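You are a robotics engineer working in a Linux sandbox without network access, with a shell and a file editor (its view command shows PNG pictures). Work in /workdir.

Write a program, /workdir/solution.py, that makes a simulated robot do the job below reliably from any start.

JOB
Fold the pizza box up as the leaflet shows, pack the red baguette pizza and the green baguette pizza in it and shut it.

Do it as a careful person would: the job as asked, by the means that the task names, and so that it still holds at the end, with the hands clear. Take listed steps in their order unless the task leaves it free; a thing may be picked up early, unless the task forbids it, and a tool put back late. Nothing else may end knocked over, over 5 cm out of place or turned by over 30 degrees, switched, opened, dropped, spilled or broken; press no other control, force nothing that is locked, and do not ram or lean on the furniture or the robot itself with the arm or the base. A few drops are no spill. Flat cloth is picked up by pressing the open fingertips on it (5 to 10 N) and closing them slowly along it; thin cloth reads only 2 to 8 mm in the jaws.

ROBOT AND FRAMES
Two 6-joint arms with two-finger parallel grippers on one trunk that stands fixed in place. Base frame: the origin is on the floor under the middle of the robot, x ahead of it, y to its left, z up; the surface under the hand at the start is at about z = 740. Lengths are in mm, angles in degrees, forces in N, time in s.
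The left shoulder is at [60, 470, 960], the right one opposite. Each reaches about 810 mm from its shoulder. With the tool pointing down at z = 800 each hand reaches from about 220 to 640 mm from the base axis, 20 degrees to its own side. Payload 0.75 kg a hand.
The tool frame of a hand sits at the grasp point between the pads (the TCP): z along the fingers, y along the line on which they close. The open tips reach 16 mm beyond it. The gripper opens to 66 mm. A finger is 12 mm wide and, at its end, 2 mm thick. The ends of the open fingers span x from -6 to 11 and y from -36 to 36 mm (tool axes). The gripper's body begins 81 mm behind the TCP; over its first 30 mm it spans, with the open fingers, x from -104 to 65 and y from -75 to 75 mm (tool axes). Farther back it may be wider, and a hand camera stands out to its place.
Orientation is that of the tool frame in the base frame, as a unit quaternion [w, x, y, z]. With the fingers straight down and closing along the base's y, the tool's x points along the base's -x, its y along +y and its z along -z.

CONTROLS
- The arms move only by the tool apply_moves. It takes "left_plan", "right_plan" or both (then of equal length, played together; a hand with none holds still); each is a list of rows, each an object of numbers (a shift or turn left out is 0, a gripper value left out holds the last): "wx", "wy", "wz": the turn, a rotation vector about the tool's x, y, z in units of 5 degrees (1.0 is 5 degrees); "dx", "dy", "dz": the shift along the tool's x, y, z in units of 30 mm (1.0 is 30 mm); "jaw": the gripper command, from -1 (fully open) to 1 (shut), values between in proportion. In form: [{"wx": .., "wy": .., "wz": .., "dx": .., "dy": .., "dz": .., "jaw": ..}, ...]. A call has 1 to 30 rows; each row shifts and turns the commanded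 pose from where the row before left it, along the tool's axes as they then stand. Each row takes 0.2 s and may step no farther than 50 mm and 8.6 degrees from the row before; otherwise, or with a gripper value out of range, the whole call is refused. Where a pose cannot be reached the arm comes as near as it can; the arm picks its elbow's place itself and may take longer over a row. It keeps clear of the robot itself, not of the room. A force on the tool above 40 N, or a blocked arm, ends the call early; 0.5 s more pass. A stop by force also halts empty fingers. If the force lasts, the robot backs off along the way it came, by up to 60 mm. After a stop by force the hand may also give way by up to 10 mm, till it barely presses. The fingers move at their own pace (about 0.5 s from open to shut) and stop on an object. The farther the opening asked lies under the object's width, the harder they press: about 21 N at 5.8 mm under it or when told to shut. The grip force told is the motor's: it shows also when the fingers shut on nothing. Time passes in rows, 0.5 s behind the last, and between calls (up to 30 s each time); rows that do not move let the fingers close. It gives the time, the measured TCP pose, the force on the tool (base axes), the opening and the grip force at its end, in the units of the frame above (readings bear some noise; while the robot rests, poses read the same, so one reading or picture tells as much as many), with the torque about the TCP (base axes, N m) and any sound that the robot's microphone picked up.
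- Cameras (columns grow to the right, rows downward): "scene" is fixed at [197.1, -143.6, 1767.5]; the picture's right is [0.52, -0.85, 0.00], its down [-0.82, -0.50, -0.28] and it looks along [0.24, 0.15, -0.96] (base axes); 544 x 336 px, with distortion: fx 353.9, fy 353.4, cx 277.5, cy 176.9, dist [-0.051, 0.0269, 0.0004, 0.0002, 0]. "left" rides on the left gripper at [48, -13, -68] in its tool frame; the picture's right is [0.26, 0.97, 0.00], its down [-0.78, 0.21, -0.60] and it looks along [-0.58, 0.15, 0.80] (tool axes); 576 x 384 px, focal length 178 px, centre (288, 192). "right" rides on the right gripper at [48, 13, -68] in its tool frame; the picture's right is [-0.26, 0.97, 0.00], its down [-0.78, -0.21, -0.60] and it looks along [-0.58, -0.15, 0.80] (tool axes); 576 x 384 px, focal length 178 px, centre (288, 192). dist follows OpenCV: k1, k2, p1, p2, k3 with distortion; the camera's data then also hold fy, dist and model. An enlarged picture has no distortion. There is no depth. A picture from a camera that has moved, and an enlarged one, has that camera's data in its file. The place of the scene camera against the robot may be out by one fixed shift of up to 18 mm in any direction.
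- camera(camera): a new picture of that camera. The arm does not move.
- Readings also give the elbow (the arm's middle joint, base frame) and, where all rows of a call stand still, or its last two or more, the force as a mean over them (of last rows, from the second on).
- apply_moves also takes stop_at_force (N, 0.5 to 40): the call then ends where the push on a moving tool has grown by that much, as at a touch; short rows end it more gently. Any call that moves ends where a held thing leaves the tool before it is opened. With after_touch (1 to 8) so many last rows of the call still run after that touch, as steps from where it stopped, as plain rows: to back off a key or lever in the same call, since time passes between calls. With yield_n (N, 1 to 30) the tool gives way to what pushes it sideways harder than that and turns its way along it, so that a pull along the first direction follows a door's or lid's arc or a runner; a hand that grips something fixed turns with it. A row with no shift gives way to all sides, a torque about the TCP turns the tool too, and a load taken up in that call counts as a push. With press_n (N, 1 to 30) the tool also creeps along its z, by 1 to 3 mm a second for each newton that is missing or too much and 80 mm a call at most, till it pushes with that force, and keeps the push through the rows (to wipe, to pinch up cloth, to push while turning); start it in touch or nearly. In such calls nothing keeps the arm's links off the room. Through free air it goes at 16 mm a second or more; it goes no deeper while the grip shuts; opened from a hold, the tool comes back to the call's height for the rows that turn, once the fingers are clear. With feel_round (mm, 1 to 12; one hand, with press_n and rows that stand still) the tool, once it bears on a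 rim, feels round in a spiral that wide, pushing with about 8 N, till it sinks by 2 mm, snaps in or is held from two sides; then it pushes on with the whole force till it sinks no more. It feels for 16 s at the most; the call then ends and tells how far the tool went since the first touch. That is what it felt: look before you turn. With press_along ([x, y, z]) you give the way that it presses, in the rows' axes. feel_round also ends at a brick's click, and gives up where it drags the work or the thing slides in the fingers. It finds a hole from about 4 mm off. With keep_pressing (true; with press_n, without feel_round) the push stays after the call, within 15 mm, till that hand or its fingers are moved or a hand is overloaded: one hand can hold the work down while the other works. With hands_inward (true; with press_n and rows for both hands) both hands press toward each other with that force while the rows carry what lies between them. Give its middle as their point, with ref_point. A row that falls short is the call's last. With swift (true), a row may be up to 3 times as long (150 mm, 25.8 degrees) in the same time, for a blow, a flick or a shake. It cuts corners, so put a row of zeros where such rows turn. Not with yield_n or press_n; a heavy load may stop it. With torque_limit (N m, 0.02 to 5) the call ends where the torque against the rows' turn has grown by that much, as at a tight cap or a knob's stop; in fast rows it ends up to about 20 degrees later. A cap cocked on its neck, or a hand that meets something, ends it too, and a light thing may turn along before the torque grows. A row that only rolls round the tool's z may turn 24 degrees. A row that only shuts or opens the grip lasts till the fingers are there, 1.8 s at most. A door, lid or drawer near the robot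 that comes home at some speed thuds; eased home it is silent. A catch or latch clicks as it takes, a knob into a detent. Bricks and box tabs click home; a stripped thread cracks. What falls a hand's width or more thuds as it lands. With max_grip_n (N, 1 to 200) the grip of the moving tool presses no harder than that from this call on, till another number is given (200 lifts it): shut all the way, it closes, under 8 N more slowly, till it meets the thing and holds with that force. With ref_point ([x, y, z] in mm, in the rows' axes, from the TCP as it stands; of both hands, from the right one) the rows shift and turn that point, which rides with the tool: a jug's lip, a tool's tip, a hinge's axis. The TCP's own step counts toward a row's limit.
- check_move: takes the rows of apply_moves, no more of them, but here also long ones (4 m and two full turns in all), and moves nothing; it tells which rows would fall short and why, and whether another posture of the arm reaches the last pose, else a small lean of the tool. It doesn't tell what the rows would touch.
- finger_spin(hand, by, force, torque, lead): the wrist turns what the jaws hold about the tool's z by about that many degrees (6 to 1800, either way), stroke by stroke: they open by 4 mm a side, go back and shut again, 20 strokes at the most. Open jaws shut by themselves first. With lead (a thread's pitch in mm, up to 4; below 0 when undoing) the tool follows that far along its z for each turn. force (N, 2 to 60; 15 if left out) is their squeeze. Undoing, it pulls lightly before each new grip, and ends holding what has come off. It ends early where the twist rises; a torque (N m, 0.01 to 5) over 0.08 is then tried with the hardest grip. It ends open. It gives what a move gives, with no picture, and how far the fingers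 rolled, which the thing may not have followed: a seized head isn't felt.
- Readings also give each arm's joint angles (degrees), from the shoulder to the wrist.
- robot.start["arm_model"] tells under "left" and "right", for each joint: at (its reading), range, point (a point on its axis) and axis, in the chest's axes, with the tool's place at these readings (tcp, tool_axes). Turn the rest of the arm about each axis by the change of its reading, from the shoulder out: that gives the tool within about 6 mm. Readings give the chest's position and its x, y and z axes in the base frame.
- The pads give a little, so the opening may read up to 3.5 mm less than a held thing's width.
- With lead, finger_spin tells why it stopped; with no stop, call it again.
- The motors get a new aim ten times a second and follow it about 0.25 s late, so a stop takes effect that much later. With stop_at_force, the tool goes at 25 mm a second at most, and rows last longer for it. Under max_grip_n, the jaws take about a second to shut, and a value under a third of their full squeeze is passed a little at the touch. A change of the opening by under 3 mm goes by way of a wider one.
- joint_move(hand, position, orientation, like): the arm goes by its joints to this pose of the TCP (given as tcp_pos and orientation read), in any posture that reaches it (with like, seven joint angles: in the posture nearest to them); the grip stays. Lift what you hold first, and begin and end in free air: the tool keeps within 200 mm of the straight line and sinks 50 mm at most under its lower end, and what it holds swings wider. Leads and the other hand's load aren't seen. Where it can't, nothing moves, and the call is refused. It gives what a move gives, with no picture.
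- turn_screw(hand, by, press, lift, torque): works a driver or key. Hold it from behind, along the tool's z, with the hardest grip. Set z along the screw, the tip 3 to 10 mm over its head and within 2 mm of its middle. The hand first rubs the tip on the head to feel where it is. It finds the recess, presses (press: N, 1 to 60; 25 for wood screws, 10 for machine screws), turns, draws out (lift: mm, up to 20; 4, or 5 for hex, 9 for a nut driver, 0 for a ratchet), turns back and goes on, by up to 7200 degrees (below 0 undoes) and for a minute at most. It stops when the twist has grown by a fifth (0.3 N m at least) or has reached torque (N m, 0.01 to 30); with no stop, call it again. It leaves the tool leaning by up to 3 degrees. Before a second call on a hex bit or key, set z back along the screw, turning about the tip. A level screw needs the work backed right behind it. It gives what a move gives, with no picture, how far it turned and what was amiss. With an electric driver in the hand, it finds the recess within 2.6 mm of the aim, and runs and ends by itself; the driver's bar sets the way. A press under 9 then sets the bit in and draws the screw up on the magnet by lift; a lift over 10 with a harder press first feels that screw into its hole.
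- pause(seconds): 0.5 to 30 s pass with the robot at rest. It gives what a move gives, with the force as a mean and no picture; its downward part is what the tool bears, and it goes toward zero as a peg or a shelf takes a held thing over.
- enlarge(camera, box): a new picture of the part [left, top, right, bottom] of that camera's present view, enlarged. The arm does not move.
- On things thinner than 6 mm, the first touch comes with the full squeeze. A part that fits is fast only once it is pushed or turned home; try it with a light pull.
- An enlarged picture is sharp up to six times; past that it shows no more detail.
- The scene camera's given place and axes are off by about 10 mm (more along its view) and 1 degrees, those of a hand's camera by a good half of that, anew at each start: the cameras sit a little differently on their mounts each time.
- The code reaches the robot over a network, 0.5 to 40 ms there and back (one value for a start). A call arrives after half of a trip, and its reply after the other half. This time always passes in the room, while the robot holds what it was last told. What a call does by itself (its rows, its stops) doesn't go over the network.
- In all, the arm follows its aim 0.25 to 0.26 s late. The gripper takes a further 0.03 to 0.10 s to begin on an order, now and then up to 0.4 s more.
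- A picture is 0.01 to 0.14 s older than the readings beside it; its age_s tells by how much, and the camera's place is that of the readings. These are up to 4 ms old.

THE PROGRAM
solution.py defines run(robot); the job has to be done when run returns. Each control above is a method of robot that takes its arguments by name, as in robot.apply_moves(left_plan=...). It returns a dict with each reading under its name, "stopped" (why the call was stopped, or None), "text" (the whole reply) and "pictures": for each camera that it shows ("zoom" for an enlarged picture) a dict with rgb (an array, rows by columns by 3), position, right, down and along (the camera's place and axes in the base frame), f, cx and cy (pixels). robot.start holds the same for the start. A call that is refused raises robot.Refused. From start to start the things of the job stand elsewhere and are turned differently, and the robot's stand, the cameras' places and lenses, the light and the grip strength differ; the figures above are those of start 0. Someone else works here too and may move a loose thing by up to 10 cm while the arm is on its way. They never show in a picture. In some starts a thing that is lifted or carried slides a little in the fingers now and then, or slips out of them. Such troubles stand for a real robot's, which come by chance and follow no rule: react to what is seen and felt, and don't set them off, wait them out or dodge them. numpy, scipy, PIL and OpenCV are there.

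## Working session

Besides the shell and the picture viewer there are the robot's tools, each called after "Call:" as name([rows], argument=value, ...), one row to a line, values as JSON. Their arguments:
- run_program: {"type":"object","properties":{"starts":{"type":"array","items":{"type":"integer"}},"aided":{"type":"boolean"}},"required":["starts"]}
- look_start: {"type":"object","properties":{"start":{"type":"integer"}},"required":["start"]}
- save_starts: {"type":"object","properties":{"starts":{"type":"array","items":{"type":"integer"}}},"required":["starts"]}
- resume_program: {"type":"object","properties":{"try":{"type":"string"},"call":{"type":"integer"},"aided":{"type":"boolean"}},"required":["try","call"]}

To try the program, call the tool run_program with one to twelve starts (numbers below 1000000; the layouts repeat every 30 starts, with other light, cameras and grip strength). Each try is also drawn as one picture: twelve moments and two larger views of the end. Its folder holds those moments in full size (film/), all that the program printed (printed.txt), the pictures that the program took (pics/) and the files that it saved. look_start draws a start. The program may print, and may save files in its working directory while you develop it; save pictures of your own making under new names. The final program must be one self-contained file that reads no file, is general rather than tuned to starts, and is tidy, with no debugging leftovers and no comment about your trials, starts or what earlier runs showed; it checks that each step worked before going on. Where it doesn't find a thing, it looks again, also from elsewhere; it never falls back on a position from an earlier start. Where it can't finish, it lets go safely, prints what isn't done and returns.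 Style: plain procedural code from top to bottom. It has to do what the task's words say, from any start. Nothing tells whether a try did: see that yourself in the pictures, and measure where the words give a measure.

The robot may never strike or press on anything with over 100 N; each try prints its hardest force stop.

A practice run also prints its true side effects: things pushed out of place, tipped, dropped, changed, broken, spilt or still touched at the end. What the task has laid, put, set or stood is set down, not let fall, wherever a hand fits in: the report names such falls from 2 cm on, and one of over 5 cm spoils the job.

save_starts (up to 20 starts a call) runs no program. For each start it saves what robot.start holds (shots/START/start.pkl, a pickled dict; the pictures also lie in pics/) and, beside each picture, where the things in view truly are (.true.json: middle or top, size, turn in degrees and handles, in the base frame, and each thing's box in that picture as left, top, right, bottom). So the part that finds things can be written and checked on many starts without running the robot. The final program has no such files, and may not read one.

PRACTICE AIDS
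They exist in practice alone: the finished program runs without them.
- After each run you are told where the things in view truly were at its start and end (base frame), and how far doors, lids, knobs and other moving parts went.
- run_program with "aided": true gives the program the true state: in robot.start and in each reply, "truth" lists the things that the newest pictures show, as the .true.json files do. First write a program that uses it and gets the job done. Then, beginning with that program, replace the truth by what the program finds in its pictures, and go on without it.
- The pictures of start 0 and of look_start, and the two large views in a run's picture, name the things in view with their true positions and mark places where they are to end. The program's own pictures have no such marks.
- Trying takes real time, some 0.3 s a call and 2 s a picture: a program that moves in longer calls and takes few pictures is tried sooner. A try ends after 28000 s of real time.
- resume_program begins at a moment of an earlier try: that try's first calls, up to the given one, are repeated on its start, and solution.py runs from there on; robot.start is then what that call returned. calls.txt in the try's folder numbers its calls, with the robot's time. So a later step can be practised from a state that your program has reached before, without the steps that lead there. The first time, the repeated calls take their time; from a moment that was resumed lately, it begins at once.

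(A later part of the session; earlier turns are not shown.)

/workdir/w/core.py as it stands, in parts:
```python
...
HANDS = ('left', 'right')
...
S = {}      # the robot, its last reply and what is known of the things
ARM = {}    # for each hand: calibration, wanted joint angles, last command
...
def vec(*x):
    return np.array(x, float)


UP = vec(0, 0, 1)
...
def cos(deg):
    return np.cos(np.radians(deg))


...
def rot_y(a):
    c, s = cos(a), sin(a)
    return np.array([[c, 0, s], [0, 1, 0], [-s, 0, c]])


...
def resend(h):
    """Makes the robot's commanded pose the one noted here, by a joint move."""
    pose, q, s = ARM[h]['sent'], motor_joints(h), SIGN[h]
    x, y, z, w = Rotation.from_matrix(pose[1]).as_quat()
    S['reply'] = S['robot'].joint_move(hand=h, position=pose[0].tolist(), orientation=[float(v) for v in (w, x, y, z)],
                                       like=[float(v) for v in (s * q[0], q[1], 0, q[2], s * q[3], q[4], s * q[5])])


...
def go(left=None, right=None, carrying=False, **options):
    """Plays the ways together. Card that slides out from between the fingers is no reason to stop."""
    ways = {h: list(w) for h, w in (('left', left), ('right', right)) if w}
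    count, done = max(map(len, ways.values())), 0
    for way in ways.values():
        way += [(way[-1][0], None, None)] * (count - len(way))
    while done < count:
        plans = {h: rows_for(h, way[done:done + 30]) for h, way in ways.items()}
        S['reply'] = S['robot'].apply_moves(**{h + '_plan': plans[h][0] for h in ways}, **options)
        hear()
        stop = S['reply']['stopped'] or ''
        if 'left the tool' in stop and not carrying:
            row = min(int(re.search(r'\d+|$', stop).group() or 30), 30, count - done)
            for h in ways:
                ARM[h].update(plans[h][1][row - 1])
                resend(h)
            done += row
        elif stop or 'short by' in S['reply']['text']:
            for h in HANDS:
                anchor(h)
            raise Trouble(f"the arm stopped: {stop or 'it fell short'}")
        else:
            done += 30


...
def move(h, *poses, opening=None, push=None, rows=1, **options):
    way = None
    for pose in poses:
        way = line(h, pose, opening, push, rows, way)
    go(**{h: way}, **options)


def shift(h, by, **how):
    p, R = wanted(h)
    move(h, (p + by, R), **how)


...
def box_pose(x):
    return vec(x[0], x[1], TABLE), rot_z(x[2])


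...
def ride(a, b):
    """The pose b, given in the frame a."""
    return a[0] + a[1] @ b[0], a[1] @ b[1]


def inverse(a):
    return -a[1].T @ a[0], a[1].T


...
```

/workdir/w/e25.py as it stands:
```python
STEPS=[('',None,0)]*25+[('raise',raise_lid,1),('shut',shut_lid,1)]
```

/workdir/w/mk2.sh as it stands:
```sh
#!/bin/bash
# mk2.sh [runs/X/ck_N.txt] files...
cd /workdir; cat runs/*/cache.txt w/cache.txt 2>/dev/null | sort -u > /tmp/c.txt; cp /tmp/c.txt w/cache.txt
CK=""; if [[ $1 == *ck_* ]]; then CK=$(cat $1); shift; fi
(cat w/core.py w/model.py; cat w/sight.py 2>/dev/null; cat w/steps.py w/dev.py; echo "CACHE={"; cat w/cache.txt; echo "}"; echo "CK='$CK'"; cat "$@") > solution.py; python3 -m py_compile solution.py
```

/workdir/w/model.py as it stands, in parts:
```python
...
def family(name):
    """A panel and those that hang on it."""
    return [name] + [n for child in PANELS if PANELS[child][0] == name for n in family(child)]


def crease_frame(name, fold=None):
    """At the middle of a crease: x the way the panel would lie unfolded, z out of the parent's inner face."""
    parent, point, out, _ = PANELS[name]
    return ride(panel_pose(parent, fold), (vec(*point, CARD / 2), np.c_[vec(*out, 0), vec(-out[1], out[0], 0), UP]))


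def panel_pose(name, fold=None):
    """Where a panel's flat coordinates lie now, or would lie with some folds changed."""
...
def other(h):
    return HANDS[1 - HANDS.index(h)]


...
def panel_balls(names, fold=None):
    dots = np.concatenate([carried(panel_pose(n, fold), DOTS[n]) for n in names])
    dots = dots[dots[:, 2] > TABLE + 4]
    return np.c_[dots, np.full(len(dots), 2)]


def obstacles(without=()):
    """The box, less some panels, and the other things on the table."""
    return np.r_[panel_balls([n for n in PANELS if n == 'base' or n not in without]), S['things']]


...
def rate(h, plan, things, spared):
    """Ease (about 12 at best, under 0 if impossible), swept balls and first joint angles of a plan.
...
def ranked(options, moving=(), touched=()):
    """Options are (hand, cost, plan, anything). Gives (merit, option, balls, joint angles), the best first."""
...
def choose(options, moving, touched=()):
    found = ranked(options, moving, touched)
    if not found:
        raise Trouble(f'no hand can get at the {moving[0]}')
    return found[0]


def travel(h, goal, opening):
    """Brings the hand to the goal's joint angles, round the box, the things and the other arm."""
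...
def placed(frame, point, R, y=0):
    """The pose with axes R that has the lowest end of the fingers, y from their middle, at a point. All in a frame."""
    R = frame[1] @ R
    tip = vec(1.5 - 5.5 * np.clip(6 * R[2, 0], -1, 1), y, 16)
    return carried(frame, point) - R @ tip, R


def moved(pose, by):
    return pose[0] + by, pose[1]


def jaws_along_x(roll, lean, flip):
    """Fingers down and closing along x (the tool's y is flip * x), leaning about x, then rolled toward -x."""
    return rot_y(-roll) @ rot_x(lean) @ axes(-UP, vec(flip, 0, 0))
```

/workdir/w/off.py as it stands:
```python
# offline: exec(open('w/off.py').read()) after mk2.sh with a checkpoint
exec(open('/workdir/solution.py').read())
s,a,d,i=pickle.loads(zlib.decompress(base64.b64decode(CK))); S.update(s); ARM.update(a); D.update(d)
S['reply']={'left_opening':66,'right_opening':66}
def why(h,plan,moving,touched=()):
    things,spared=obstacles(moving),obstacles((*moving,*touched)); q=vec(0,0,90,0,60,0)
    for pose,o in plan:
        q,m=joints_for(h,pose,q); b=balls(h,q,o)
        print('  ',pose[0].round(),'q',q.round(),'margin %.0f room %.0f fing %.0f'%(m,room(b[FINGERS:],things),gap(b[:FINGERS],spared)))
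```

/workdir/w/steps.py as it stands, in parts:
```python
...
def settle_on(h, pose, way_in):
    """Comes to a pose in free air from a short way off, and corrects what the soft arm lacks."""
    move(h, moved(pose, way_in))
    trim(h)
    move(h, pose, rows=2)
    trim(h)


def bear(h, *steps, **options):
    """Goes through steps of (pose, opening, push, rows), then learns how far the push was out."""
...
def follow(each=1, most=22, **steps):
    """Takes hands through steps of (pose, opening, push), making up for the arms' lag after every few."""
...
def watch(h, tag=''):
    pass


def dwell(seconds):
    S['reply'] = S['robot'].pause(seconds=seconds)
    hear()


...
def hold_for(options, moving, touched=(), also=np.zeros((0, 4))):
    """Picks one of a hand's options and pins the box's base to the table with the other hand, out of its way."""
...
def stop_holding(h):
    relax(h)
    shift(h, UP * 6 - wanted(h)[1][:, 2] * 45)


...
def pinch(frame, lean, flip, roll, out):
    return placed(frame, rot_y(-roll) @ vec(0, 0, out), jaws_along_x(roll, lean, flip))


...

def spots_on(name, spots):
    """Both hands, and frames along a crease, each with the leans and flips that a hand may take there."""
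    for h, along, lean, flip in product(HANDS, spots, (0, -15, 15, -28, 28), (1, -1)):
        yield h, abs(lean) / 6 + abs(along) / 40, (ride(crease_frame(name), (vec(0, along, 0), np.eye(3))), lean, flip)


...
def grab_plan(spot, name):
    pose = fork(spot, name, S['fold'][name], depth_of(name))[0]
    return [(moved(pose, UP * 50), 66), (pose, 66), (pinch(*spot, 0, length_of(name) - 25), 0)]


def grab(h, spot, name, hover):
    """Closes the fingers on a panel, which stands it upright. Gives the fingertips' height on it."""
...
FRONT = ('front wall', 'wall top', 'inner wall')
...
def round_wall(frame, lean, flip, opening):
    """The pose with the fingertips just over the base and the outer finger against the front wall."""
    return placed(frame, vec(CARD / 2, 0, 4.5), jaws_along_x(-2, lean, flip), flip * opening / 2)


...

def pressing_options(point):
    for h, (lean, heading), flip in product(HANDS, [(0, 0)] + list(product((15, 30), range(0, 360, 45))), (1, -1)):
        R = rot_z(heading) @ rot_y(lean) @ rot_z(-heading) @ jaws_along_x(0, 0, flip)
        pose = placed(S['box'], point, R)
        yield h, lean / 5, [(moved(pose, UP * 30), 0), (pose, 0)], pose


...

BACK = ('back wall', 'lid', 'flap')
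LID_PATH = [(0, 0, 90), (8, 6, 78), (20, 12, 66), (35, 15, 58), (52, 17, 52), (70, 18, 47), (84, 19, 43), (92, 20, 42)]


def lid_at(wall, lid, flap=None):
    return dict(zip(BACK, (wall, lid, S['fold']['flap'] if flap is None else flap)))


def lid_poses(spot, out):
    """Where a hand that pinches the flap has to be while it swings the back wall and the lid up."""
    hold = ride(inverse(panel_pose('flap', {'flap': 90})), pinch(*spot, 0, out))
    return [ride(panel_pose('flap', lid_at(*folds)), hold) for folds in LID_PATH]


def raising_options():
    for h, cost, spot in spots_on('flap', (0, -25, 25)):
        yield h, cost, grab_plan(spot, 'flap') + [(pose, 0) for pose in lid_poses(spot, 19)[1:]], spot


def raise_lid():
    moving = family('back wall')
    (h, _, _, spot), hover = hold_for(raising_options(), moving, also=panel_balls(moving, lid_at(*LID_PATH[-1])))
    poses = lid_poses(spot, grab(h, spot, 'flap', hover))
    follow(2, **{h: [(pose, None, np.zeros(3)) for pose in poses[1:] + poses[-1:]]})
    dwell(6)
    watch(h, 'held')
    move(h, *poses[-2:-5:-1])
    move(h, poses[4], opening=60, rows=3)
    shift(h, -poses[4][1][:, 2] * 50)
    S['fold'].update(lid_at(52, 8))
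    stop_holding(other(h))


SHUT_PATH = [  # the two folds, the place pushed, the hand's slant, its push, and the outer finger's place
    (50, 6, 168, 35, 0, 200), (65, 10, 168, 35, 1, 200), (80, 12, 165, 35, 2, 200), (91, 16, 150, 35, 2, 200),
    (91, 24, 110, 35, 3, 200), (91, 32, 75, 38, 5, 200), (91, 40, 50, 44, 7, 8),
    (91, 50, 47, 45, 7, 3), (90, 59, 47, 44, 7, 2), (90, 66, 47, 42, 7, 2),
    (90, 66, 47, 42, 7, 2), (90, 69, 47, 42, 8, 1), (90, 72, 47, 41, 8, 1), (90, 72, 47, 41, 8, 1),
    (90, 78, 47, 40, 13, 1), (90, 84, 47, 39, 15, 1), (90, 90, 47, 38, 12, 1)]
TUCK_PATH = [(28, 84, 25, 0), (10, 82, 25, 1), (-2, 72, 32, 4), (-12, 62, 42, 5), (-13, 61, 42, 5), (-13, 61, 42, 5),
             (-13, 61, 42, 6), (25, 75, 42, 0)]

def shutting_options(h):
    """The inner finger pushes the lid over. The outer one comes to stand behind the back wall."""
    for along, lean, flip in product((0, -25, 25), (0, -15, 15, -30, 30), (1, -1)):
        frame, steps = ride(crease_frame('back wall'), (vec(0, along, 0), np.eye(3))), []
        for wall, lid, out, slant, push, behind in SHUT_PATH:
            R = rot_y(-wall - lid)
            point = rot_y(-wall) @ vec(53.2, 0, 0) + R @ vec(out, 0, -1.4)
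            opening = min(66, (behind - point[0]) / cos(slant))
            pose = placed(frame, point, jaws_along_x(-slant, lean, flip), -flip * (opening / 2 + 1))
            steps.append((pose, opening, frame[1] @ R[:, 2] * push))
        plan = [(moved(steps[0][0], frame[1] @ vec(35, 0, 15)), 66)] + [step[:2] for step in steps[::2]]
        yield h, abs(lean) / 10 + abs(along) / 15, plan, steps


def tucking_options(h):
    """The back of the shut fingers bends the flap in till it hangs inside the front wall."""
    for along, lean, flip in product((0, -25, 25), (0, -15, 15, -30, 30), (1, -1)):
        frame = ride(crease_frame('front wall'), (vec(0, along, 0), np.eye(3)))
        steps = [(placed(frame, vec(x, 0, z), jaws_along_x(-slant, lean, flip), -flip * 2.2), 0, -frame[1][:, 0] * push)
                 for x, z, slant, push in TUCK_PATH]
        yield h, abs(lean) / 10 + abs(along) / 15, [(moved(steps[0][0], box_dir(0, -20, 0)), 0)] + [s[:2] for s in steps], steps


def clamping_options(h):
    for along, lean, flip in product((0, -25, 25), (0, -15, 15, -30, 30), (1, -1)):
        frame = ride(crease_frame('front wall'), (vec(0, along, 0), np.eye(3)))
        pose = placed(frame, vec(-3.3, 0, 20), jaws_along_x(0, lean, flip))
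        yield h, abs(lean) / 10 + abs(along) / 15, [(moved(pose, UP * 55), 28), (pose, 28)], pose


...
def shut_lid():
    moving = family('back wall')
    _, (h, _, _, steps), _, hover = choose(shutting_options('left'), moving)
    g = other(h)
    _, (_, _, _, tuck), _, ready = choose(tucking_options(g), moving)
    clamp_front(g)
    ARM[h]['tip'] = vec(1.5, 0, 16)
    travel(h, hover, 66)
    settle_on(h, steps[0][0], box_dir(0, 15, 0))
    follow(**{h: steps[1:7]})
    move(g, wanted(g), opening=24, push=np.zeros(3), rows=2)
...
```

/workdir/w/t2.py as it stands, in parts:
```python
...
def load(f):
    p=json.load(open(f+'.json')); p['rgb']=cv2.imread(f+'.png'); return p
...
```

```bash
cd /workdir; python3 - <<'E'
s=open('w/steps.py').read()
s=s.replace('''def spots_on(name, spots):
    """Both hands, and frames along a crease, each with the leans and flips that a hand may take there."""
    for h, along, lean, flip in product(HANDS, spots, (0, -15, 15, -28, 28), (1, -1)):''','''def spots_on(name, spots, leans=(0, -15, 15, -28, 28)):
    """Both hands, and frames along a crease, each with the leans and flips that a hand may take there."""
    for h, along, lean, flip in product(HANDS, spots, leans, (1, -1)):''')
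s=s.replace("for h, cost, spot in spots_on('flap', (0, -25, 25)):","for h, cost, spot in spots_on('flap', (0, -25, 25), (0, -15, -28, -36, -44)):")
open('w/steps.py','w').write(s)
E
w/mk2.sh runs/075_start22/ck_555.txt w/e25.py; cat > /tmp/t1.py <<'E'
exec(open('/workdir/w/off.py').read())
for y in (81,120,180):
  S['box']=box_pose((420,y,0))
  r=ranked(raising_options(),family('back wall'))
  print(y,[(round(e[0]),e[1][0],e[1][3][1:]) for e in r[:4]])
  f=dict(S['fold']); S['fold'].update(lid_at(52,8))
  for nm,o in (('shut',shutting_options('left')),('tuck',tucking_options('right')),('clamp',clamping_options('right'))):
    r=ranked(o,family('back wall')+list(FRONT)); print('  ',nm,[round(e[0]) for e in r[:4]])
  S['fold']=f
E
python3 /tmp/t1.py
```

```text
81 [(-4, 'left', (-44, -1)), (-4, 'left', (-36, -1)), (-4, 'left', (-44, -1)), (-4, 'left', (-44, -1))]
   shut [12, 10, 10, 10]
   tuck [12, 10, 10, 10]
   clamp [10, 10, 10, 10]
120 []
   shut [12, 10, 10, 10]
   tuck [12, 10, 10, 10]
   clamp [9, 9, 8, 8]
180 [(3, 'left', (-15, 1)), (2, 'left', (-15, 1)), (1, 'left', (-15, 1)), (-5, 'left', (-36, -1))]
   shut [12, 10, 10, 10]
   tuck [12, 10, 10, 9]
   clamp []
```

```bash
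cd /workdir; cat > /tmp/t1.py <<'E'
exec(open('/workdir/w/off.py').read())
for y in (81,120):
  S['box']=box_pose((420,y,0))
  for h,c,plan,spot in raising_options():
    if h=='left' and spot[1] in(-28,-36) and abs(c-abs(spot[1])/6)<0.01:
      print(y,spot[1:],rate(h,plan,obstacles(family('back wall')),obstacles(family('back wall')))[0])
      why(h,plan,family('back wall'))
E
python3 /tmp/t1.py
```

```text
81 (-28, 1) -100.67509179006893
   [419. 429. 824.] q [ -9.   8. 138.  36.   7. -43.] margin 62 room 121 fing 181
   [419. 429. 774.] q [ -9.  19. 139. -41.  -6.  33.] margin 51 room 71 fing 169
   [419. 414. 779.] q [-12.  18. 138. -60.  -7.  49.] margin 52 room 76 fing 170
   [419. 407. 830.] q [ -15.    8.  137. -134.  -12.  123.] margin 41 room 126 fing 182
   [419. 378. 893.] q [ -24.    0.  130. -144.  -31.  130.] margin 31 room 170 fing 212
   [419. 328. 947.] q [ -37.    2.  117. -142.  -54.  127.] margin 33 room 194 fing 207
   [419. 257. 986.] q [ -49.   12.   98. -138.  -77.  126.] margin 28 room 200 fing 202
   [ 419.  176. 1000.] q [ -58.   30.   72. -133.  -98.  132.] margin 7 room 194 fing 198
   [419. 112. 993.] q [ -62.   51.   41. -124. -105.  145.] margin -9 room 164 fing 189
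   [419.  74. 980.] q [ -64.   70.   18. -112. -105.  162.] margin -20 room 105 fing 139
81 (-28, -1) -101.0667437800438
   [416. 429. 823.] q [ -9.   8. 139.  38.   7. 134.] margin 41 room 76 fing 181
   [416. 429. 773.] q [ -9.  19. 139. 142.   7.  30.] margin 33 room 66 fing 169
   [416. 414. 778.] q [-12.  18. 139. 124.   7.  45.] margin 51 room 66 fing 170
   [416. 407. 828.] q [-15.   8. 137.  48.  12. 121.] margin 54 room 79 fing 182
   [416. 378. 891.] q [-24.   0. 131.  36.  31. 130.] margin 45 room 119 fing 212
   [416. 328. 946.] q [-37.   1. 118.  39.  53. 126.] margin 49 room 162 fing 207
   [416. 258. 984.] q [-49.  12.  99.  42.  76. 126.] margin 49 room 191 fing 201
   [416. 177. 999.] q [-58.  30.  73.  47.  98. 131.] margin 28 room 193 fing 198
   [416. 113. 992.] q [-63.  50.  43.  56. 114. 144.] margin 11 room 168 fing 195
   [416.  76. 980.] q [-65.  70.  18.  68. 125. 162.] margin -8 room 111 fing 149
81 (-36, 1) -100.34280305858249
   [416. 429. 824.] q [-10.   8. 144. -38. -10.  29.] margin 62 room 108 fing 182
   [416. 429. 774.] q [-10.  20. 144. -17. -20.   8.] margin 50 room 58 fing 170
   [416. 414. 779.] q [-13.  19. 143. -25. -19.  13.] margin 51 room 63 fing 171
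   [416. 407. 829.] q [-16.   8. 142. -67. -12.  55.] margin 62 room 113 fing 183
   [416. 378. 892.] q [ -26.   -2.  136. -123.  -25.  108.] margin 52 room 156 fing 210
   [416. 328. 947.] q [ -39.   -1.  124. -131.  -48.  116.] margin 44 room 187 fing 205
   [416. 257. 985.] q [ -51.    9.  105. -130.  -71.  120.] margin 34 room 193 fing 199
   [ 416.  177. 1000.] q [ -60.   26.   81. -127.  -91.  127.] margin 14 room 187 fing 198
   [416. 112. 993.] q [ -64.   44.   56. -122. -105.  139.] margin -0 room 164 fing 192
   [416.  75. 980.] q [ -66.   61.   29. -113. -105.  153.] margin -10 room 135 fing 166
81 (-36, -1) 2.1164923184950304
   [414. 429. 822.] q [-10.   8. 144. 144.  10.  27.] margin 31 room 60 fing 182
   [414. 429. 772.] q [-10.  20. 144. 163.  21.   8.] margin 12 room 46 fing 170
   [414. 414. 777.] q [-14.  19. 144. 156.  20.  12.] margin 19 room 51 fing 171
   [414. 407. 827.] q [-16.   8. 143. 115.  12.  52.] margin 60 room 62 fing 183
   [414. 378. 891.] q [-26.  -2. 137.  58.  25. 107.] margin 68 room 97 fing 209
   [414. 328. 945.] q [-39.  -1. 124.  50.  48. 115.] margin 60 room 139 fing 204
   [414. 258. 984.] q [-51.   9. 106.  50.  71. 119.] margin 55 room 171 fing 199
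   [414. 178. 999.] q [-60.  26.  82.  53.  91. 127.] margin 35 room 179 fing 197
   [414. 113. 992.] q [-64.  44.  57.  58. 105. 138.] margin 21 room 163 fing 190
   [414.  76. 980.] q [-66.  60.  32.  66. 115. 152.] margin 4 room 136 fing 173
120 (-28, 1) -102.57702728600444
   [419. 468. 824.] q [ -1.   8. 139.   4.   5.  -4.] margin 62 room 121 fing 182
   [419. 468. 774.] q [ -1.  18. 139.  -3.  -6.   3.] margin 52 room 71 fing 170
   [419. 453. 779.] q [ -4.  17. 139. -23.  -5.  19.] margin 53 room 76 fing 174
   [419. 446. 830.] q [ -7.   7. 138.  35.   9. -40.] margin 63 room 126 fing 185
   [419. 417. 893.] q [-17.  -2. 133.  33.  28. -41.] margin 72 room 170 fing 212
   [419. 367. 947.] q [-31.  -2. 122.  38.  50. -49.] margin 72 room 194 fing 207
   [419. 296. 986.] q [-45.   7. 105.  43.  73. -53.] margin 53 room 200 fing 202
   [ 419.  215. 1000.] q [-55.  24.  83.  48.  93. -50.] margin 33 room 194 fing 198
   [419. 151. 993.] q [-60.  41.  60.  54. 108. -42.] margin 18 room 168 fing 197
   [419. 113. 980.] q [-63.  56.  39.  61. 117. -31.] margin 8 room 140 fing 175
120 (-28, -1) -103.10634070467212
   [416. 468. 823.] q [ -1.   8. 139.   4.   5. 175.] margin -0 room 76 fing 182
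   [416. 468. 773.] q [ -1.  18. 140. 175.   6.   3.] margin -2 room 66 fing 169
   [416. 453. 778.] q [ -4.  17. 140. 160.   5.  17.] margin 15 room 66 fing 174
   [416. 446. 828.] q [ -7.   7. 139.  37.   8. 138.] margin 37 room 79 fing 185
   [416. 417. 891.] q [-17.  -2. 133.  33.  27. 138.] margin 37 room 119 fing 212
   [416. 367. 946.] q [-31.  -2. 123.  39.  50. 130.] margin 45 room 162 fing 207
   [416. 297. 984.] q [-45.   7. 106.  43.  73. 127.] margin 48 room 191 fing 201
   [416. 216. 999.] q [-55.  24.  84.  48.  93. 130.] margin 33 room 193 fing 198
   [416. 152. 992.] q [-61.  40.  61.  54. 107. 138.] margin 19 room 168 fing 195
   [416. 115. 980.] q [-63.  55.  41.  61. 117. 148.] margin 9 room 140 fing 175
120 (-36, 1) -121.13749560124037
   [416. 468. 824.] q [ -1.   8. 145.  -3.  -8.   3.] margin 62 room 108 fing 183
   [416. 468. 774.] q [ -1.  20. 145.  -1. -20.   1.] margin 50 room 58 fing 171
   [416. 453. 779.] q [ -4.  18. 145.  -8. -19.   4.] margin 52 room 63 fing 175
   [416. 446. 829.] q [ -7.   7. 144. -43.  -9.  38.] margin 63 room 113 fing 186
   [416. 417. 892.] q [ -18.   -4.  139. -124.  -20.  115.] margin 51 room 156 fing 210
   [416. 367. 947.] q [ -33.   -5.  128. -130.  -44.  120.] margin 45 room 187 fing 205
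   [416. 296. 985.] q [ -47.    4.  112. -129.  -67.  121.] margin 38 room 193 fing 199
   [ 416.  216. 1000.] q [ -57.   20.   91. -126.  -87.  126.] margin 18 room 187 fing 198
   [416. 151. 993.] q [ -62.   36.   70. -122. -100.  134.] margin 5 room 164 fing 192
   [416. 114. 980.] q [ -65.   48.   54. -117. -105.  142.] margin -3 room 135 fing 170
120 (-36, -1) -101.93166584278055
   [414. 468. 822.] q [ -1.   8. 145. 175.   9.   2.] margin -2 room 60 fing 182
   [414. 468. 772.] q [ -1.  20. 145. 175.  21.   1.] margin -4 room 46 fing 170
   [414. 453. 777.] q [ -4.  19. 145. 172.  20.   4.] margin 3 room 51 fing 175
   [414. 446. 827.] q [ -7.   7. 145. 140.   9.  35.] margin 35 room 62 fing 186
   [414. 417. 891.] q [-18.  -4. 140.  57.  20. 114.] margin 61 room 97 fing 209
   [414. 367. 945.] q [-33.  -5. 129.  50.  44. 119.] margin 56 room 139 fing 204
   [414. 297. 984.] q [-47.   4. 113.  51.  67. 120.] margin 55 room 171 fing 199
   [414. 217. 999.] q [-57.  20.  92.  54.  87. 125.] margin 39 room 179 fing 197
   [414. 152. 992.] q [-62.  36.  71.  58. 100. 133.] margin 26 room 163 fing 190
   [414. 115. 980.] q [-65.  48.  56.  62. 108. 141.] margin 18 room 136 fing 173
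```

```bash
cd /workdir; python3 - <<'E'
s=open('w/steps.py').read()
a=s.index("BACK = ('back wall'"); b=s.index("SHUT_PATH = [")
s=s[:a]+'''BACK = ('back wall', 'lid', 'flap')
LID_PATH = [(0, 0, 90), (8, 6, 78), (20, 12, 66), (35, 15, 58), (50, 16, 52)]
UPRIGHT_PATH = [  # the two folds, the place pushed, the hand's slant, its push, and the outer finger's place
    (12, 2, 168, 48, 0, 400), (27, 6, 168, 48, 0, 400), (42, 9, 168, 44, 1, 400), (56, 12, 168, 40, 2, 400),
    (70, 14, 168, 35, 2, 400), (82, 16, 168, 35, 2, 400), (91, 20, 165, 35, 2, 400), (91, 20, 165, 35, 2, 400),
    (68, 12, 168, 35, 0, 400), (42, 4, 172, 40, 0, 400), (30, 0, 200, 40, 0, 400)]


def lid_at(wall, lid, flap=None):
    return dict(zip(BACK, (wall, lid, S['fold']['flap'] if flap is None else flap)))


def lid_poses(spot, out):
    """Where a hand that pinches the flap has to be while it swings the back wall and the lid up."""
    hold = ride(inverse(panel_pose('flap', {'flap': 90})), pinch(*spot, 0, out))
    return [ride(panel_pose('flap', lid_at(*folds)), hold) for folds in LID_PATH]


def lifting_lid_options():
    for h, cost, spot in spots_on('flap', (0, -25, 25)):
        yield h, cost, grab_plan(spot, 'flap') + [(pose, 0) for pose in lid_poses(spot, 19)[1:]], spot


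def lid_pushing_options(path):
    """From behind the lid, the inner finger pushes it over. The outer one may come to stand behind the back wall."""
    for h, along, lean, flip in product(HANDS, (0, -25, 25), (0, -15, 15, -30, 30), (1, -1)):
        frame, steps = ride(crease_frame('back wall'), (vec(0, along, 0), np.eye(3))), []
        for wall, lid, out, slant, push, behind in path:
            R = rot_y(-wall - lid)
            point = rot_y(-wall) @ vec(53.2, 0, 0) + R @ vec(out, 0, -1.4)
            opening = min(66, (behind - point[0]) / cos(slant))
            pose = placed(frame, point, jaws_along_x(-slant, lean, flip), -flip * (opening / 2 + 1))
            steps.append((pose, opening, frame[1] @ R[:, 2] * push))
        plan = [(moved(steps[0][0], frame[1] @ vec(35, 0, 15)), 66)] + [step[:2] for step in steps[::2]]
        yield h, abs(lean) / 10 + abs(along) / 15, plan, steps


def raise_lid():
    """Lifts the lid off the table by its flap, then pushes it upright from behind."""
    moving = family('back wall')
    (h, _, _, spot), hover = hold_for(lifting_lid_options(), moving, also=panel_balls(moving, lid_at(91, 20)))
    poses = lid_poses(spot, grab(h, spot, 'flap', hover))
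    follow(2, **{h: [(pose, None, np.zeros(3)) for pose in poses[1:] + poses[-1:]]})
    dwell(5)
    watch(h, 'held')
    move(h, poses[-2], poses[-3])
    move(h, poses[-3], opening=60, rows=3)
    shift(h, -poses[-3][1][:, 2] * 50)
    watch(h, 'off')
    S['fold'].update(lid_at(26, 6))
    _, (_, _, _, steps), _, hover = choose((o for o in lid_pushing_options(UPRIGHT_PATH) if o[0] == h), moving)
    travel(h, hover, 66)
    move(h, steps[0][0])
    follow(2, **{h: steps[1:-3]})
    dwell(8)
    watch(h, 'held')
    follow(3, **{h: steps[-3:]})
    S['fold'].update(lid_at(52, 8))
    stop_holding(other(h))


'''+s[b:]
a=s.index("def shutting_options(h):"); b=s.index("def tucking_options(h):")
s=s[:a]+s[b:]
s=s.replace("choose(shutting_options('left'), moving)","choose(lid_pushing_options(SHUT_PATH), moving)")
s=s.replace('''def pressing_options(point):''','''def easing_options():
    for h, lean, flip in product(HANDS, (0, -15, 15, -30, 30), (1, -1)):
        pose = moved(round_wall(crease_frame('front wall'), lean, flip, 9.4), UP * 12)
        yield h, abs(lean) / 10, [(moved(pose, UP * 55), 30), (pose, 30)], pose


def ease_tabs():
    """Squeezes the double wall, then eases the grip while pushing down, so that the tabs find their slots."""
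    _, (h, _, _, pose), _, hover = choose(easing_options(), FRONT)
    ARM[h]['tip'] = vec(1.5, 0, 16)
    travel(h, hover, 30)
    settle_on(h, pose, UP * 20)
    for opening in (14, 10, 7, 4, 1):
        move(h, pose, opening=opening, rows=4)
    for push in (10, 14):
        bear(h, (pose, None, -UP * push, 3))
    for opening in (5, 7, 9):
        move(h, pose, opening=opening, push=-UP * 5, rows=6)
        watch(h, opening)
    move(h, pose, opening=30, push=np.zeros(3), rows=3)
    shift(h, UP * 55)


def pressing_options(point):''')
open('w/steps.py','w').write(s)
E
w/mk2.sh runs/075_start22/ck_555.txt w/e25.py; cat > /tmp/t1.py <<'E'
exec(open('/workdir/w/off.py').read())
for y in (81,120,180):
  S['box']=box_pose((420,y,0))
  r=ranked(lifting_lid_options(),family('back wall'))
  print(y,[(round(e[0]),e[1][0],e[1][3][1:]) for e in r[:4]])
  f=dict(S['fold']); S['fold'].update(lid_at(26,6))
  for nm,o in (('up',lid_pushing_options(UPRIGHT_PATH)),('shut',lid_pushing_options(SHUT_PATH))):
    r=ranked(o,family('back wall')+list(FRONT)); print('  ',nm,[(round(e[0]),e[1][0]) for e in r[:4]])
  S['fold']=f
E
python3 /tmp/t1.py
```

```text
81 [(12, 'left', (0, 1)), (11, 'left', (0, 1)), (11, 'left', (0, 1)), (10, 'left', (15, 1))]
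   up [(12, 'left'), (10, 'left'), (10, 'left'), (10, 'left')]
   shut [(12, 'left'), (10, 'left'), (10, 'left'), (10, 'left')]
120 [(12, 'left', (0, 1)), (11, 'left', (0, 1)), (11, 'left', (0, 1)), (10, 'left', (15, 1))]
   up [(12, 'left'), (10, 'left'), (10, 'left'), (10, 'left')]
   shut [(12, 'left'), (10, 'left'), (10, 'left'), (10, 'left')]
180 [(12, 'left', (0, 1)), (11, 'left', (0, 1)), (11, 'left', (0, 1)), (10, 'left', (15, 1))]
   up [(12, 'left'), (10, 'left'), (10, 'left'), (10, 'left')]
   shut [(12, 'left'), (10, 'left'), (10, 'left'), (10, 'left')]
```

Call:
resume_program(try="075_start22", call=555, aided=true)

```text
start 22: the program ran to its end; ended at 1174 s after 80 calls; force stops 0; side effects: none; picture: runs/077_start22/film.png
truly, at the start (base frame, mm): pizza box middle [382.0, 96.0, 741.0], turned 2.0 degrees; red baguette pizza middle [612.0, -184.0, 761.0], turned -52.0 degrees; pizza box inside top [382.0, 98.0, 743.0], turned 2.0 degrees; green baguette pizza middle [573.0, -129.0, 761.0], turned -57.0 degrees; pizza box left back ear middle [260.0, 215.0, 741.0], turned to 0.0 degrees (shut 90.0, open 0.0); pizza box left side middle [264.0, 92.0, 741.0], turned to -0.0 degrees (shut 90.0, open 0.0); pizza box back wall middle [378.0, 219.0, 741.0], turned to -0.0 degrees (shut 90.0, open 0.0); pizza box left lid wing middle [267.0, 337.0, 741.0], turned to 0.0 degrees (shut 90.0, open 0.0); pizza box lid middle [375.0, 337.0, 741.0], turned to 0.0 degrees (shut 90.0, open 0.0); pizza box right back ear middle [496.0, 222.0, 741.0], turned to 0.0 degrees (shut 90.0, open 0.0); pizza box right side middle [500.0, 99.0, 741.0], turned to 0.0 degrees (shut 90.0, open 0.0); pizza box left front ear middle [267.0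, -30.0, 741.0], turned to -0.0 degrees (shut 90.0, open 0.0); pizza box front wall middle [385.0, -27.0, 741.0], turned to -0.0 degrees (shut 90.0, open 0.0); pizza box wall top middle [386.0, -57.0, 741.0], turned to -0.0 degrees (shut 90.0, open 0.0); pizza box right lid wing middle [483.0, 344.0, 741.0], turned to 0.0 degrees (shut 90.0, open 0.0); pizza box inner wall middle [387.0, -87.0, 741.0], turned to -0.0 degrees (shut 90.0, open 0.0)
truly, at the end (base frame, mm): pizza box middle [423.0, -5.0, 741.0], turned -2.0 degrees; red baguette pizza middle [612.0, -184.0, 761.0], turned -52.0 degrees; pizza box inside top [423.0, -4.0, 743.0], turned -2.0 degrees; green baguette pizza middle [573.0, -129.0, 761.0], turned -57.0 degrees; pizza box lid flap middle [434.0, 313.0, 851.0], turned to 61.9 degrees (shut 90.0, open 0.0); red napkin middle [386.0, -402.0, 757.0], its own corners [[403.0, -472.0, 741.0], [484.0, -377.0, 764.0], [423.0, -279.0, 741.0], [307.0, -412.0, 741.0]], 34% lying open; pizza box left lid wing middle [342.0, 224.0, 816.0], turned to 85.6 degrees (shut 90.0, open 0.0); pizza box lid middle [431.0, 225.0, 796.0], turned to -2.2 degrees (shut 90.0, open 0.0); pizza box right lid wing middle [520.0, 218.0, 816.0], turned to 83.3 degrees (shut 90.0, open 0.0); brown pot lid middle [441.0, 652.0, 747.0], turned 90.0 degrees; yellow dish cloth middle [614.0, -403.0, 754.0], its own corners [[714.0, -404.0, 751.0], [663.0, -365.0, 741.0], [511.0, -377.0, 741.0], [633.0, -517.0, 742.0]], 37% lying open; blue pot lid middle [536.0, 652.0, 747.0], turned 90.0 degrees; pizza box wall top middle [420.0, -99.0, 795.0], turned to 89.2 degrees (shut 90.0, open 0.0); pizza box left back ear middle [364.0, 94.0, 768.0], turned to 82.6 degrees (shut 90.0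, open 0.0); pizza box front wall middle [420.0, -102.0, 768.0], turned to 89.5 degrees (shut 90.0, open 0.0); brown pot lid middle [441.0, 740.0, 747.0], turned 90.0 degrees
truly, parts that move: pizza box left back ear turns from 90 (shut) to 0 (open) degrees: 0 at the start, 0 to 94.8 on the way, 82.6 at the end; pizza box left side turns from 90 (shut) to 0 (open) degrees: -0 at the start, -0 to 89.5 on the way, 89.2 at the end; pizza box back wall turns from 90 (shut) to 0 (open) degrees: -0 at the start, -0 to 72.2 on the way, 23.4 at the end; pizza box left lid wing turns from 90 (shut) to 0 (open) degrees: 0 at the start, 0 to 85.7 on the way, 85.6 at the end; pizza box lid turns from 90 (shut) to 0 (open) degrees: 0 at the start, -2.2 to 12.6 on the way, -2.2 at the end; pizza box right back ear turns from 90 (shut) to 0 (open) degrees: 0 at the start, 0 to 95.5 on the way, 95.3 at the end; pizza box right side turns from 90 (shut) to 0 (open) degrees: 0 at the start, 0 to 89.2 on the way, 89.2 at the end; pizza box left front ear turns from 90 (shut) to 0 (open) degrees: -0 at the start, -0 to -0 on the way, -0 at the end
STEP raise
  r holds -50,-13,3 e 0,-2,2 f 1,0,20 o 0,20 
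   STOP 1044.1 stopped in row 4 (left hand): the held thing left the tool; the commanded pose is now the 
  l shut 1,333,20 e -1,0,0 f -2,1,1 o 2,26 flap=89
  l  -2,296,134 e 2,3,1 f 0,-1,-2 o 2,26 B=19 lid=12 flap=65
  l  0,194,227 e 0,3,-1 f -3,2,-2 o 2,26 t1 B=52 flap=53
  l  0,194,227 e 0,3,-1 f -2,1,-1 o 2,26 t1 
  l held 0,194,227 e 0,3,-1 f 0,0,0 o 2,26 t1 
  l off 0,293,184 e 0,-1,1 f 0,0,-1 o 60,0 B=17 lid=-1 flap=62
  l  0,267,142 e 0,0,1 f 0,0,-2 o 66,0 B=42 lid=6
  l  -1,160,202 e 1,1,-3 f -2,1,0 o 66,0 B=66 lid=10
  l  -2,66,189 e 2,0,0 f -2,2,0 o 66,0 nbe=88 B=72
  l  0,66,189 e 0,0,0 f -2,4,1 o 66,0 
  l held 1,65,189 e -1,1,0 f -2,1,-1 o 66,0 
  l  0,344,103 e -1,-2,1 f -2,0,0 o 66,0 B=25 lid=-2
LOOK  587 [424, -11, 741] -2.0 ns=89 fs=89 nfe=90? ffe=90? nbe=82 fbe=95 F=90 T=90 I=90 B=24 lid=-2 nw=86 fw=83 flap=62
[ck 26 call 588] STEP shut
  r clamps 8,-81,54 e -7,-11,-33 f -3,-3,12 o 5,26 
  l  -2,189,195 e 2,3,-3 f -3,1,0 o 66,0 
  l  -3,127,201 e 3,2,-2 f -2,1,0 o 66,0 
  l  -2,79,180 e 2,2,-1 f -3,3,0 o 66,0 
  l  -1,77,134 e 1,1,1 f 0,0,1 o 66,0 
  l  -2,82,94 e 2,1,3 f 0,1,1 o 66,0 
  l  -3,82,69 e 3,3,3 f 2,-1,1 o 57,0 
  l  -4,79,62 e 4,1,3 f -2,1,2 o 56,0 
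  l  1,82,57 e -1,-3,2 f -2,2,0 o 58,0 
  l  2,80,52 e -2,-3,2 f -3,2,1 o 60,0 
  l  1,78,53 e -1,-1,1 f -1,2,1 o 60,0 
  r  5,-97,108 e 0,-11,-24 f -1,-3,1 o 0,18 
  l  1,76,52 e -1,0,0 f -1,2,2 o 60,0 
  r  -4,-79,86 e 9,-18,-12 f 1,0,0 o 0,19 
  l  0,78,49 e 0,-2,1 f -2,1,1 o 60,0 
  r  -1,-69,77 e 6,-17,-14 f 0,1,2 o 0,19 
  l  -1,77,49 e 1,-1,1 f -1,0,0 o 60,0 
  r  4,-73,73 e 2,-12,-11 f -1,0,2 o 0,18 
  l  -3,77,38 e 3,-2,7 f -1,2,1 o 61,0 
  r  8,-77,71 e -2,-8,-9 f 0,1,2 o 0,19 
  l  -2,79,33 e 2,-5,8 f -3,3,1 o 61,0 
  r  8,-79,70 e -3,-6,-8 f 0,0,1 o 0,19 
  l  2,79,34 e -2,-5,2 f -1,1,0 o 61,0 
  r  15,-136,72 e -10,12,4 f 1,1,-1 o 0,19 
  r 4 4,-62,78 e -4,-7,-21 f 0,0,1 o 0,19 
  r 10 2,-65,68 e -1,-5,-12 f 0,0,1 o 0,19 
  r 12 -3,-69,55 e 2,-1,1 f 0,-1,1 o 0,18 
  r held -4,-70,53 e 4,0,3 f 0,-2,0 o 0,18 
  l off 9,101,95 e -9,4,-19 f 2,-1,-1 o 66,0 
  r off 2,-63,124 e -1,-7,-26 f 0,0,-1 o 0,18 
LOOK  634 [423, -5, 741] -2.0 ns=89 fs=89 nfe=90? ffe=90? nbe=83 fbe=95 F=90 T=89 I=90 B=23 lid=-2 nw=86 fw=83 flap=62
[ck 27 call 635]
```

```bash
cd /workdir; python3 - <<'E'
import pickle,numpy as np
np.set_printoptions(precision=0,suppress=True,linewidth=200)
L=pickle.load(open('runs/077_start22/log.pkl','rb'))
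for a,r,b in L[:34]:
    print(r['time_s'],'R',np.array(r['right_tcp_pos']),np.array(r['right_ft_force']),'L',np.array(r['left_tcp_pos']),np.array(r['left_ft_force']),(r['stopped'] or '')[:150])
E
sed -n 555,590p runs/077_start22/calls.txt | cut -c1-150
```

```text
1034.3 R [367.  48. 806.] [-2. -4.  0.] L [ 327.  432. 1002.] [ 1. -1. -1.] 
1035.2 R [366.  61. 775.] [-2. -4.  1.] L [ 327.  432. 1002.] [ 1.  0. -2.] 
1036.1 R [367.  65. 763.] [-1. -4.  1.] L [ 327.  432. 1002.] [ 1.  1. -1.] 
1037.4 R [367.  66. 758.] [ 1. -2.  8.] L [ 327.  432. 1002.] [-0. -1. -1.] 
1038.3 R [367.  66. 758.] [ 1.  2. 19.] L [ 328.  432. 1002.] [ 0. -1. -0.] 
1039.1 R [367.  66. 758.] [ 1.  0. 20.] L [ 328.  432. 1002.] [ 0. -0. -1.] 
1041.2 R [367.  66. 758.] [-1. -0. 19.] L [406. 430. 822.] [ 0. -0.  2.] 
1042.0 R [367.  66. 758.] [-0.  0. 20.] L [406. 430. 806.] [1. 0. 1.] 
1042.8 R [367.  66. 757.] [-1.  0. 19.] L [408. 430. 772.] [1. 1. 1.] 
1044.1 R [367.  66. 758.] [-1. -2.  4.] L [409. 417. 774.] [0. 1. 0.] stopped in row 4 (left hand): the held thing left the tool; the commanded pose is now the measured one
1046.3 R [367.  66. 758.] [ 0. -1. -0.] L [409. 414. 775.] [-2.  1.  1.] 
1047.8 R [367.  66. 759.] [-0.  0.  4.] L [407. 375. 890.] [ 0. -1. -2.] 
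1049.5 R [368.  67. 759.] [-0.  0.  3.] L [413. 269. 981.] [-3.  2. -2.] 
1050.4 R [368.  67. 759.] [ 0. -0.  2.] L [414. 269. 981.] [-2.  1. -1.] 
1055.9 R [368.  66. 759.] [ 0. -1.  1.] L [414. 269. 981.] [-0.  0.  0.] 
1057.6 R [367.  68. 760.] [0. 1. 1.] L [408. 380. 890.] [ 3. -2. -0.] 
1059.3 R [367.  67. 760.] [-0.  1.  0.] L [406. 380. 889.] [ 1.  0. -1.] 
1060.2 R [367.  67. 760.] [0. 0. 0.] L [409. 372. 939.] [ 0.  0. -1.] 
1065.5 R [367.  67. 759.] [-0.  1. -0.] L [409. 462. 793.] [ 0. -0.  1.] 
1066.5 R [367.  67. 759.] [-0.  0.  0.] L [410. 428. 779.] [-1.  4.  7.] 
1068.2 R [367.  67. 759.] [0. 0. 1.] L [412. 358. 895.] [-0.  0. -2.] 
1069.9 R [367.  67. 759.] [ 0. -1.  2.] L [414. 250. 956.] [-2.  1. -0.] 
1071.2 R [368.  66. 759.] [-0.  0. -0.] L [418. 156. 943.] [-2.  2.  0.] 
1072.1 R [368.  66. 759.] [ 0. -1.  1.] L [419. 156. 943.] [-2.  4.  1.] 
1080.6 R [368.  66. 759.] [-1. -1.  0.] L [420. 155. 943.] [-2.  1. -1.] 
1083.5 R [368.  66. 758.] [ 0. -0.  0.] L [410. 434. 857.] [-2. -0.  0.] 
1084.8 R [374.  79. 798.] [ 0. -0. -1.] L [410. 434. 857.] [-2. -2.  0.] 
1085.7 R [375.  61. 849.] [ 2.  3. -0.] L [410. 434. 857.] [-2.  0.  0.] 
1088.5 R [374.  60. 849.] [ 2.  3. -1.] L [ 328.  431. 1001.] [-0. -0. -1.] 
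1093.2 R [ 335. -429. 1004.] [2. 0. 0.] L [ 329.  431. 1002.] [-1. -0. -1.] 
1101.2 R [ 435. -123.  892.] [-2. -2. -1.] L [ 330.  431. 1003.] [ 0.  0. -0.] 
1102.5 R [426. -87. 870.] [-1. -2. -1.] L [ 330.  431. 1003.] [-0.  1. -1.] 
1103.2 R [426. -88. 860.] [ 1. -0.  1.] L [ 330.  431. 1004.] [ 0.  0. -0.] 
1104.1 R [425. -88. 811.] [-2. -2.  8.] L [ 330.  431. 1004.] [-0. -0. -0.] 
555 1028.9 s pause
556 1034.3 s apply_moves
557 1035.2 s apply_moves
558 1036.1 s apply_moves
559 1037.4 s apply_moves
560 1038.3 s apply_moves
561 1039.1 s apply_moves
562 1041.2 s apply_moves
563 1042.0 s apply_moves
564 1042.8 s apply_moves
565 1044.1 s apply_moves
566 1044.9 s joint_move
567 1046.3 s apply_moves
568 1047.8 s apply_moves
569 1049.5 s apply_moves
570 1050.4 s apply_moves
571 1055.9 s pause
572 1057.6 s apply_moves
573 1059.3 s apply_moves
574 1060.2 s apply_moves
575 1065.5 s apply_moves
576 1066.5 s apply_moves
577 1068.2 s apply_moves
578 1069.9 s apply_moves
579 1071.2 s apply_moves
580 1072.1 s apply_moves
581 1080.6 s pause
582 1083.5 s apply_moves
583 1084.8 s apply_moves
584 1085.7 s apply_moves
585 1088.5 s apply_moves
586 1093.2 s apply_moves
587 1093.2 s enlarge
588 1094.2 s pause
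589 1101.2 s apply_moves
590 1102.5 s apply_moves
```

View /workdir/runs/077_start22/film.png

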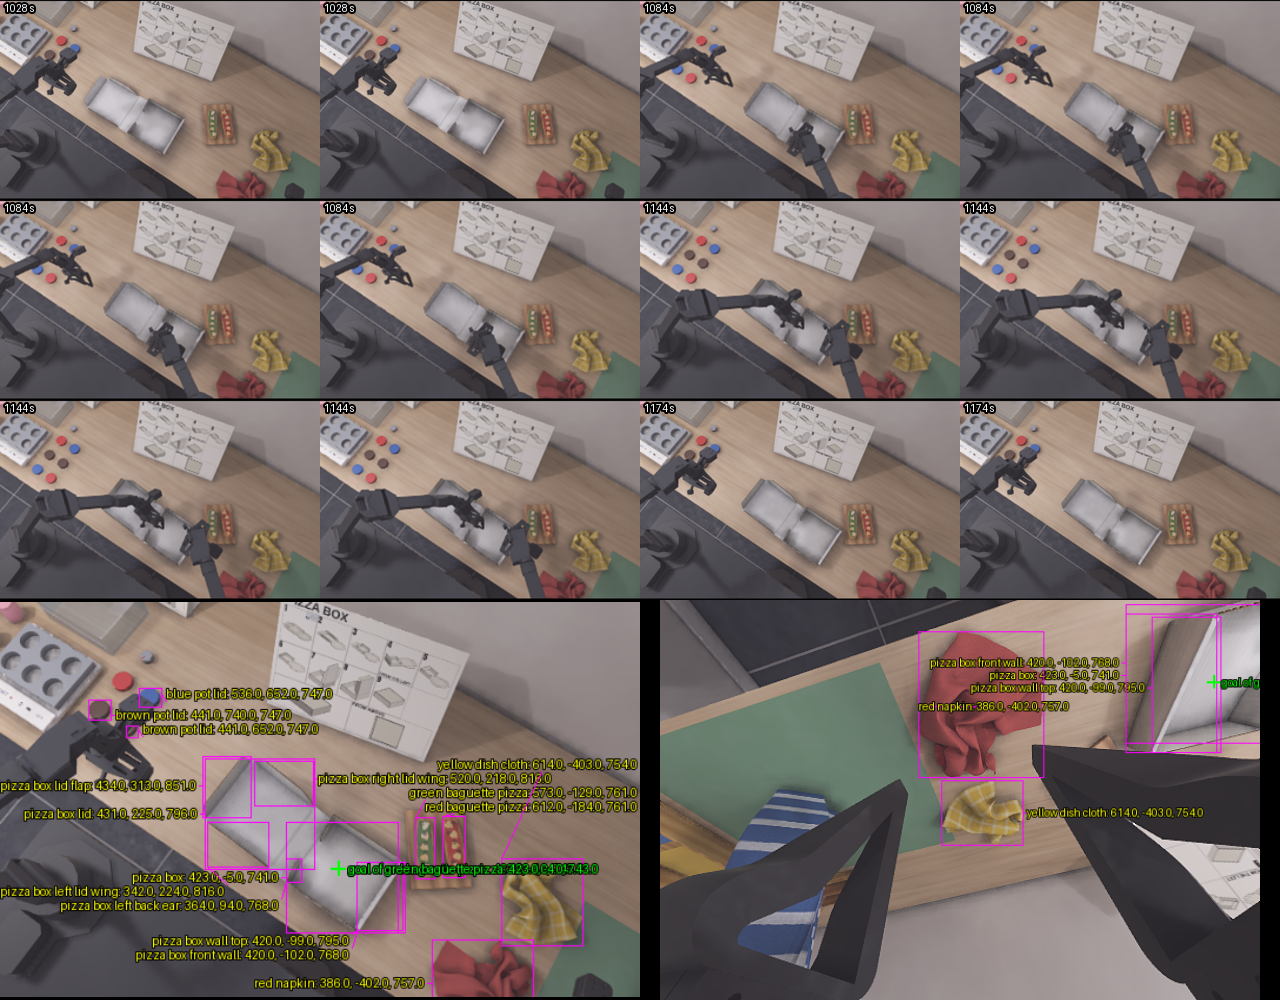

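```bash
cd /workdir; python3 - <<'E'
s=open('w/core.py').read()
s=s.replace('''                ARM[h].update(plans[h][1][row - 1])
                resend(h)
''','''                ARM[h].update(plans[h][1][row - 1])
            for h in HANDS:
                resend(h)
''')
open('w/core.py','w').write(s)
s=open('w/steps.py').read()
s=s.replace('''    poses = lid_poses(spot, grab(h, spot, 'flap', hover))
''','''    poses = lid_poses(spot, grab(h, spot, 'flap', hover))
    watch(other(h), 'holder')
''')
open('w/steps.py','w').write(s)
E
w/mk2.sh runs/075_start22/ck_555.txt w/e25.py
```

```text
(no output)
```

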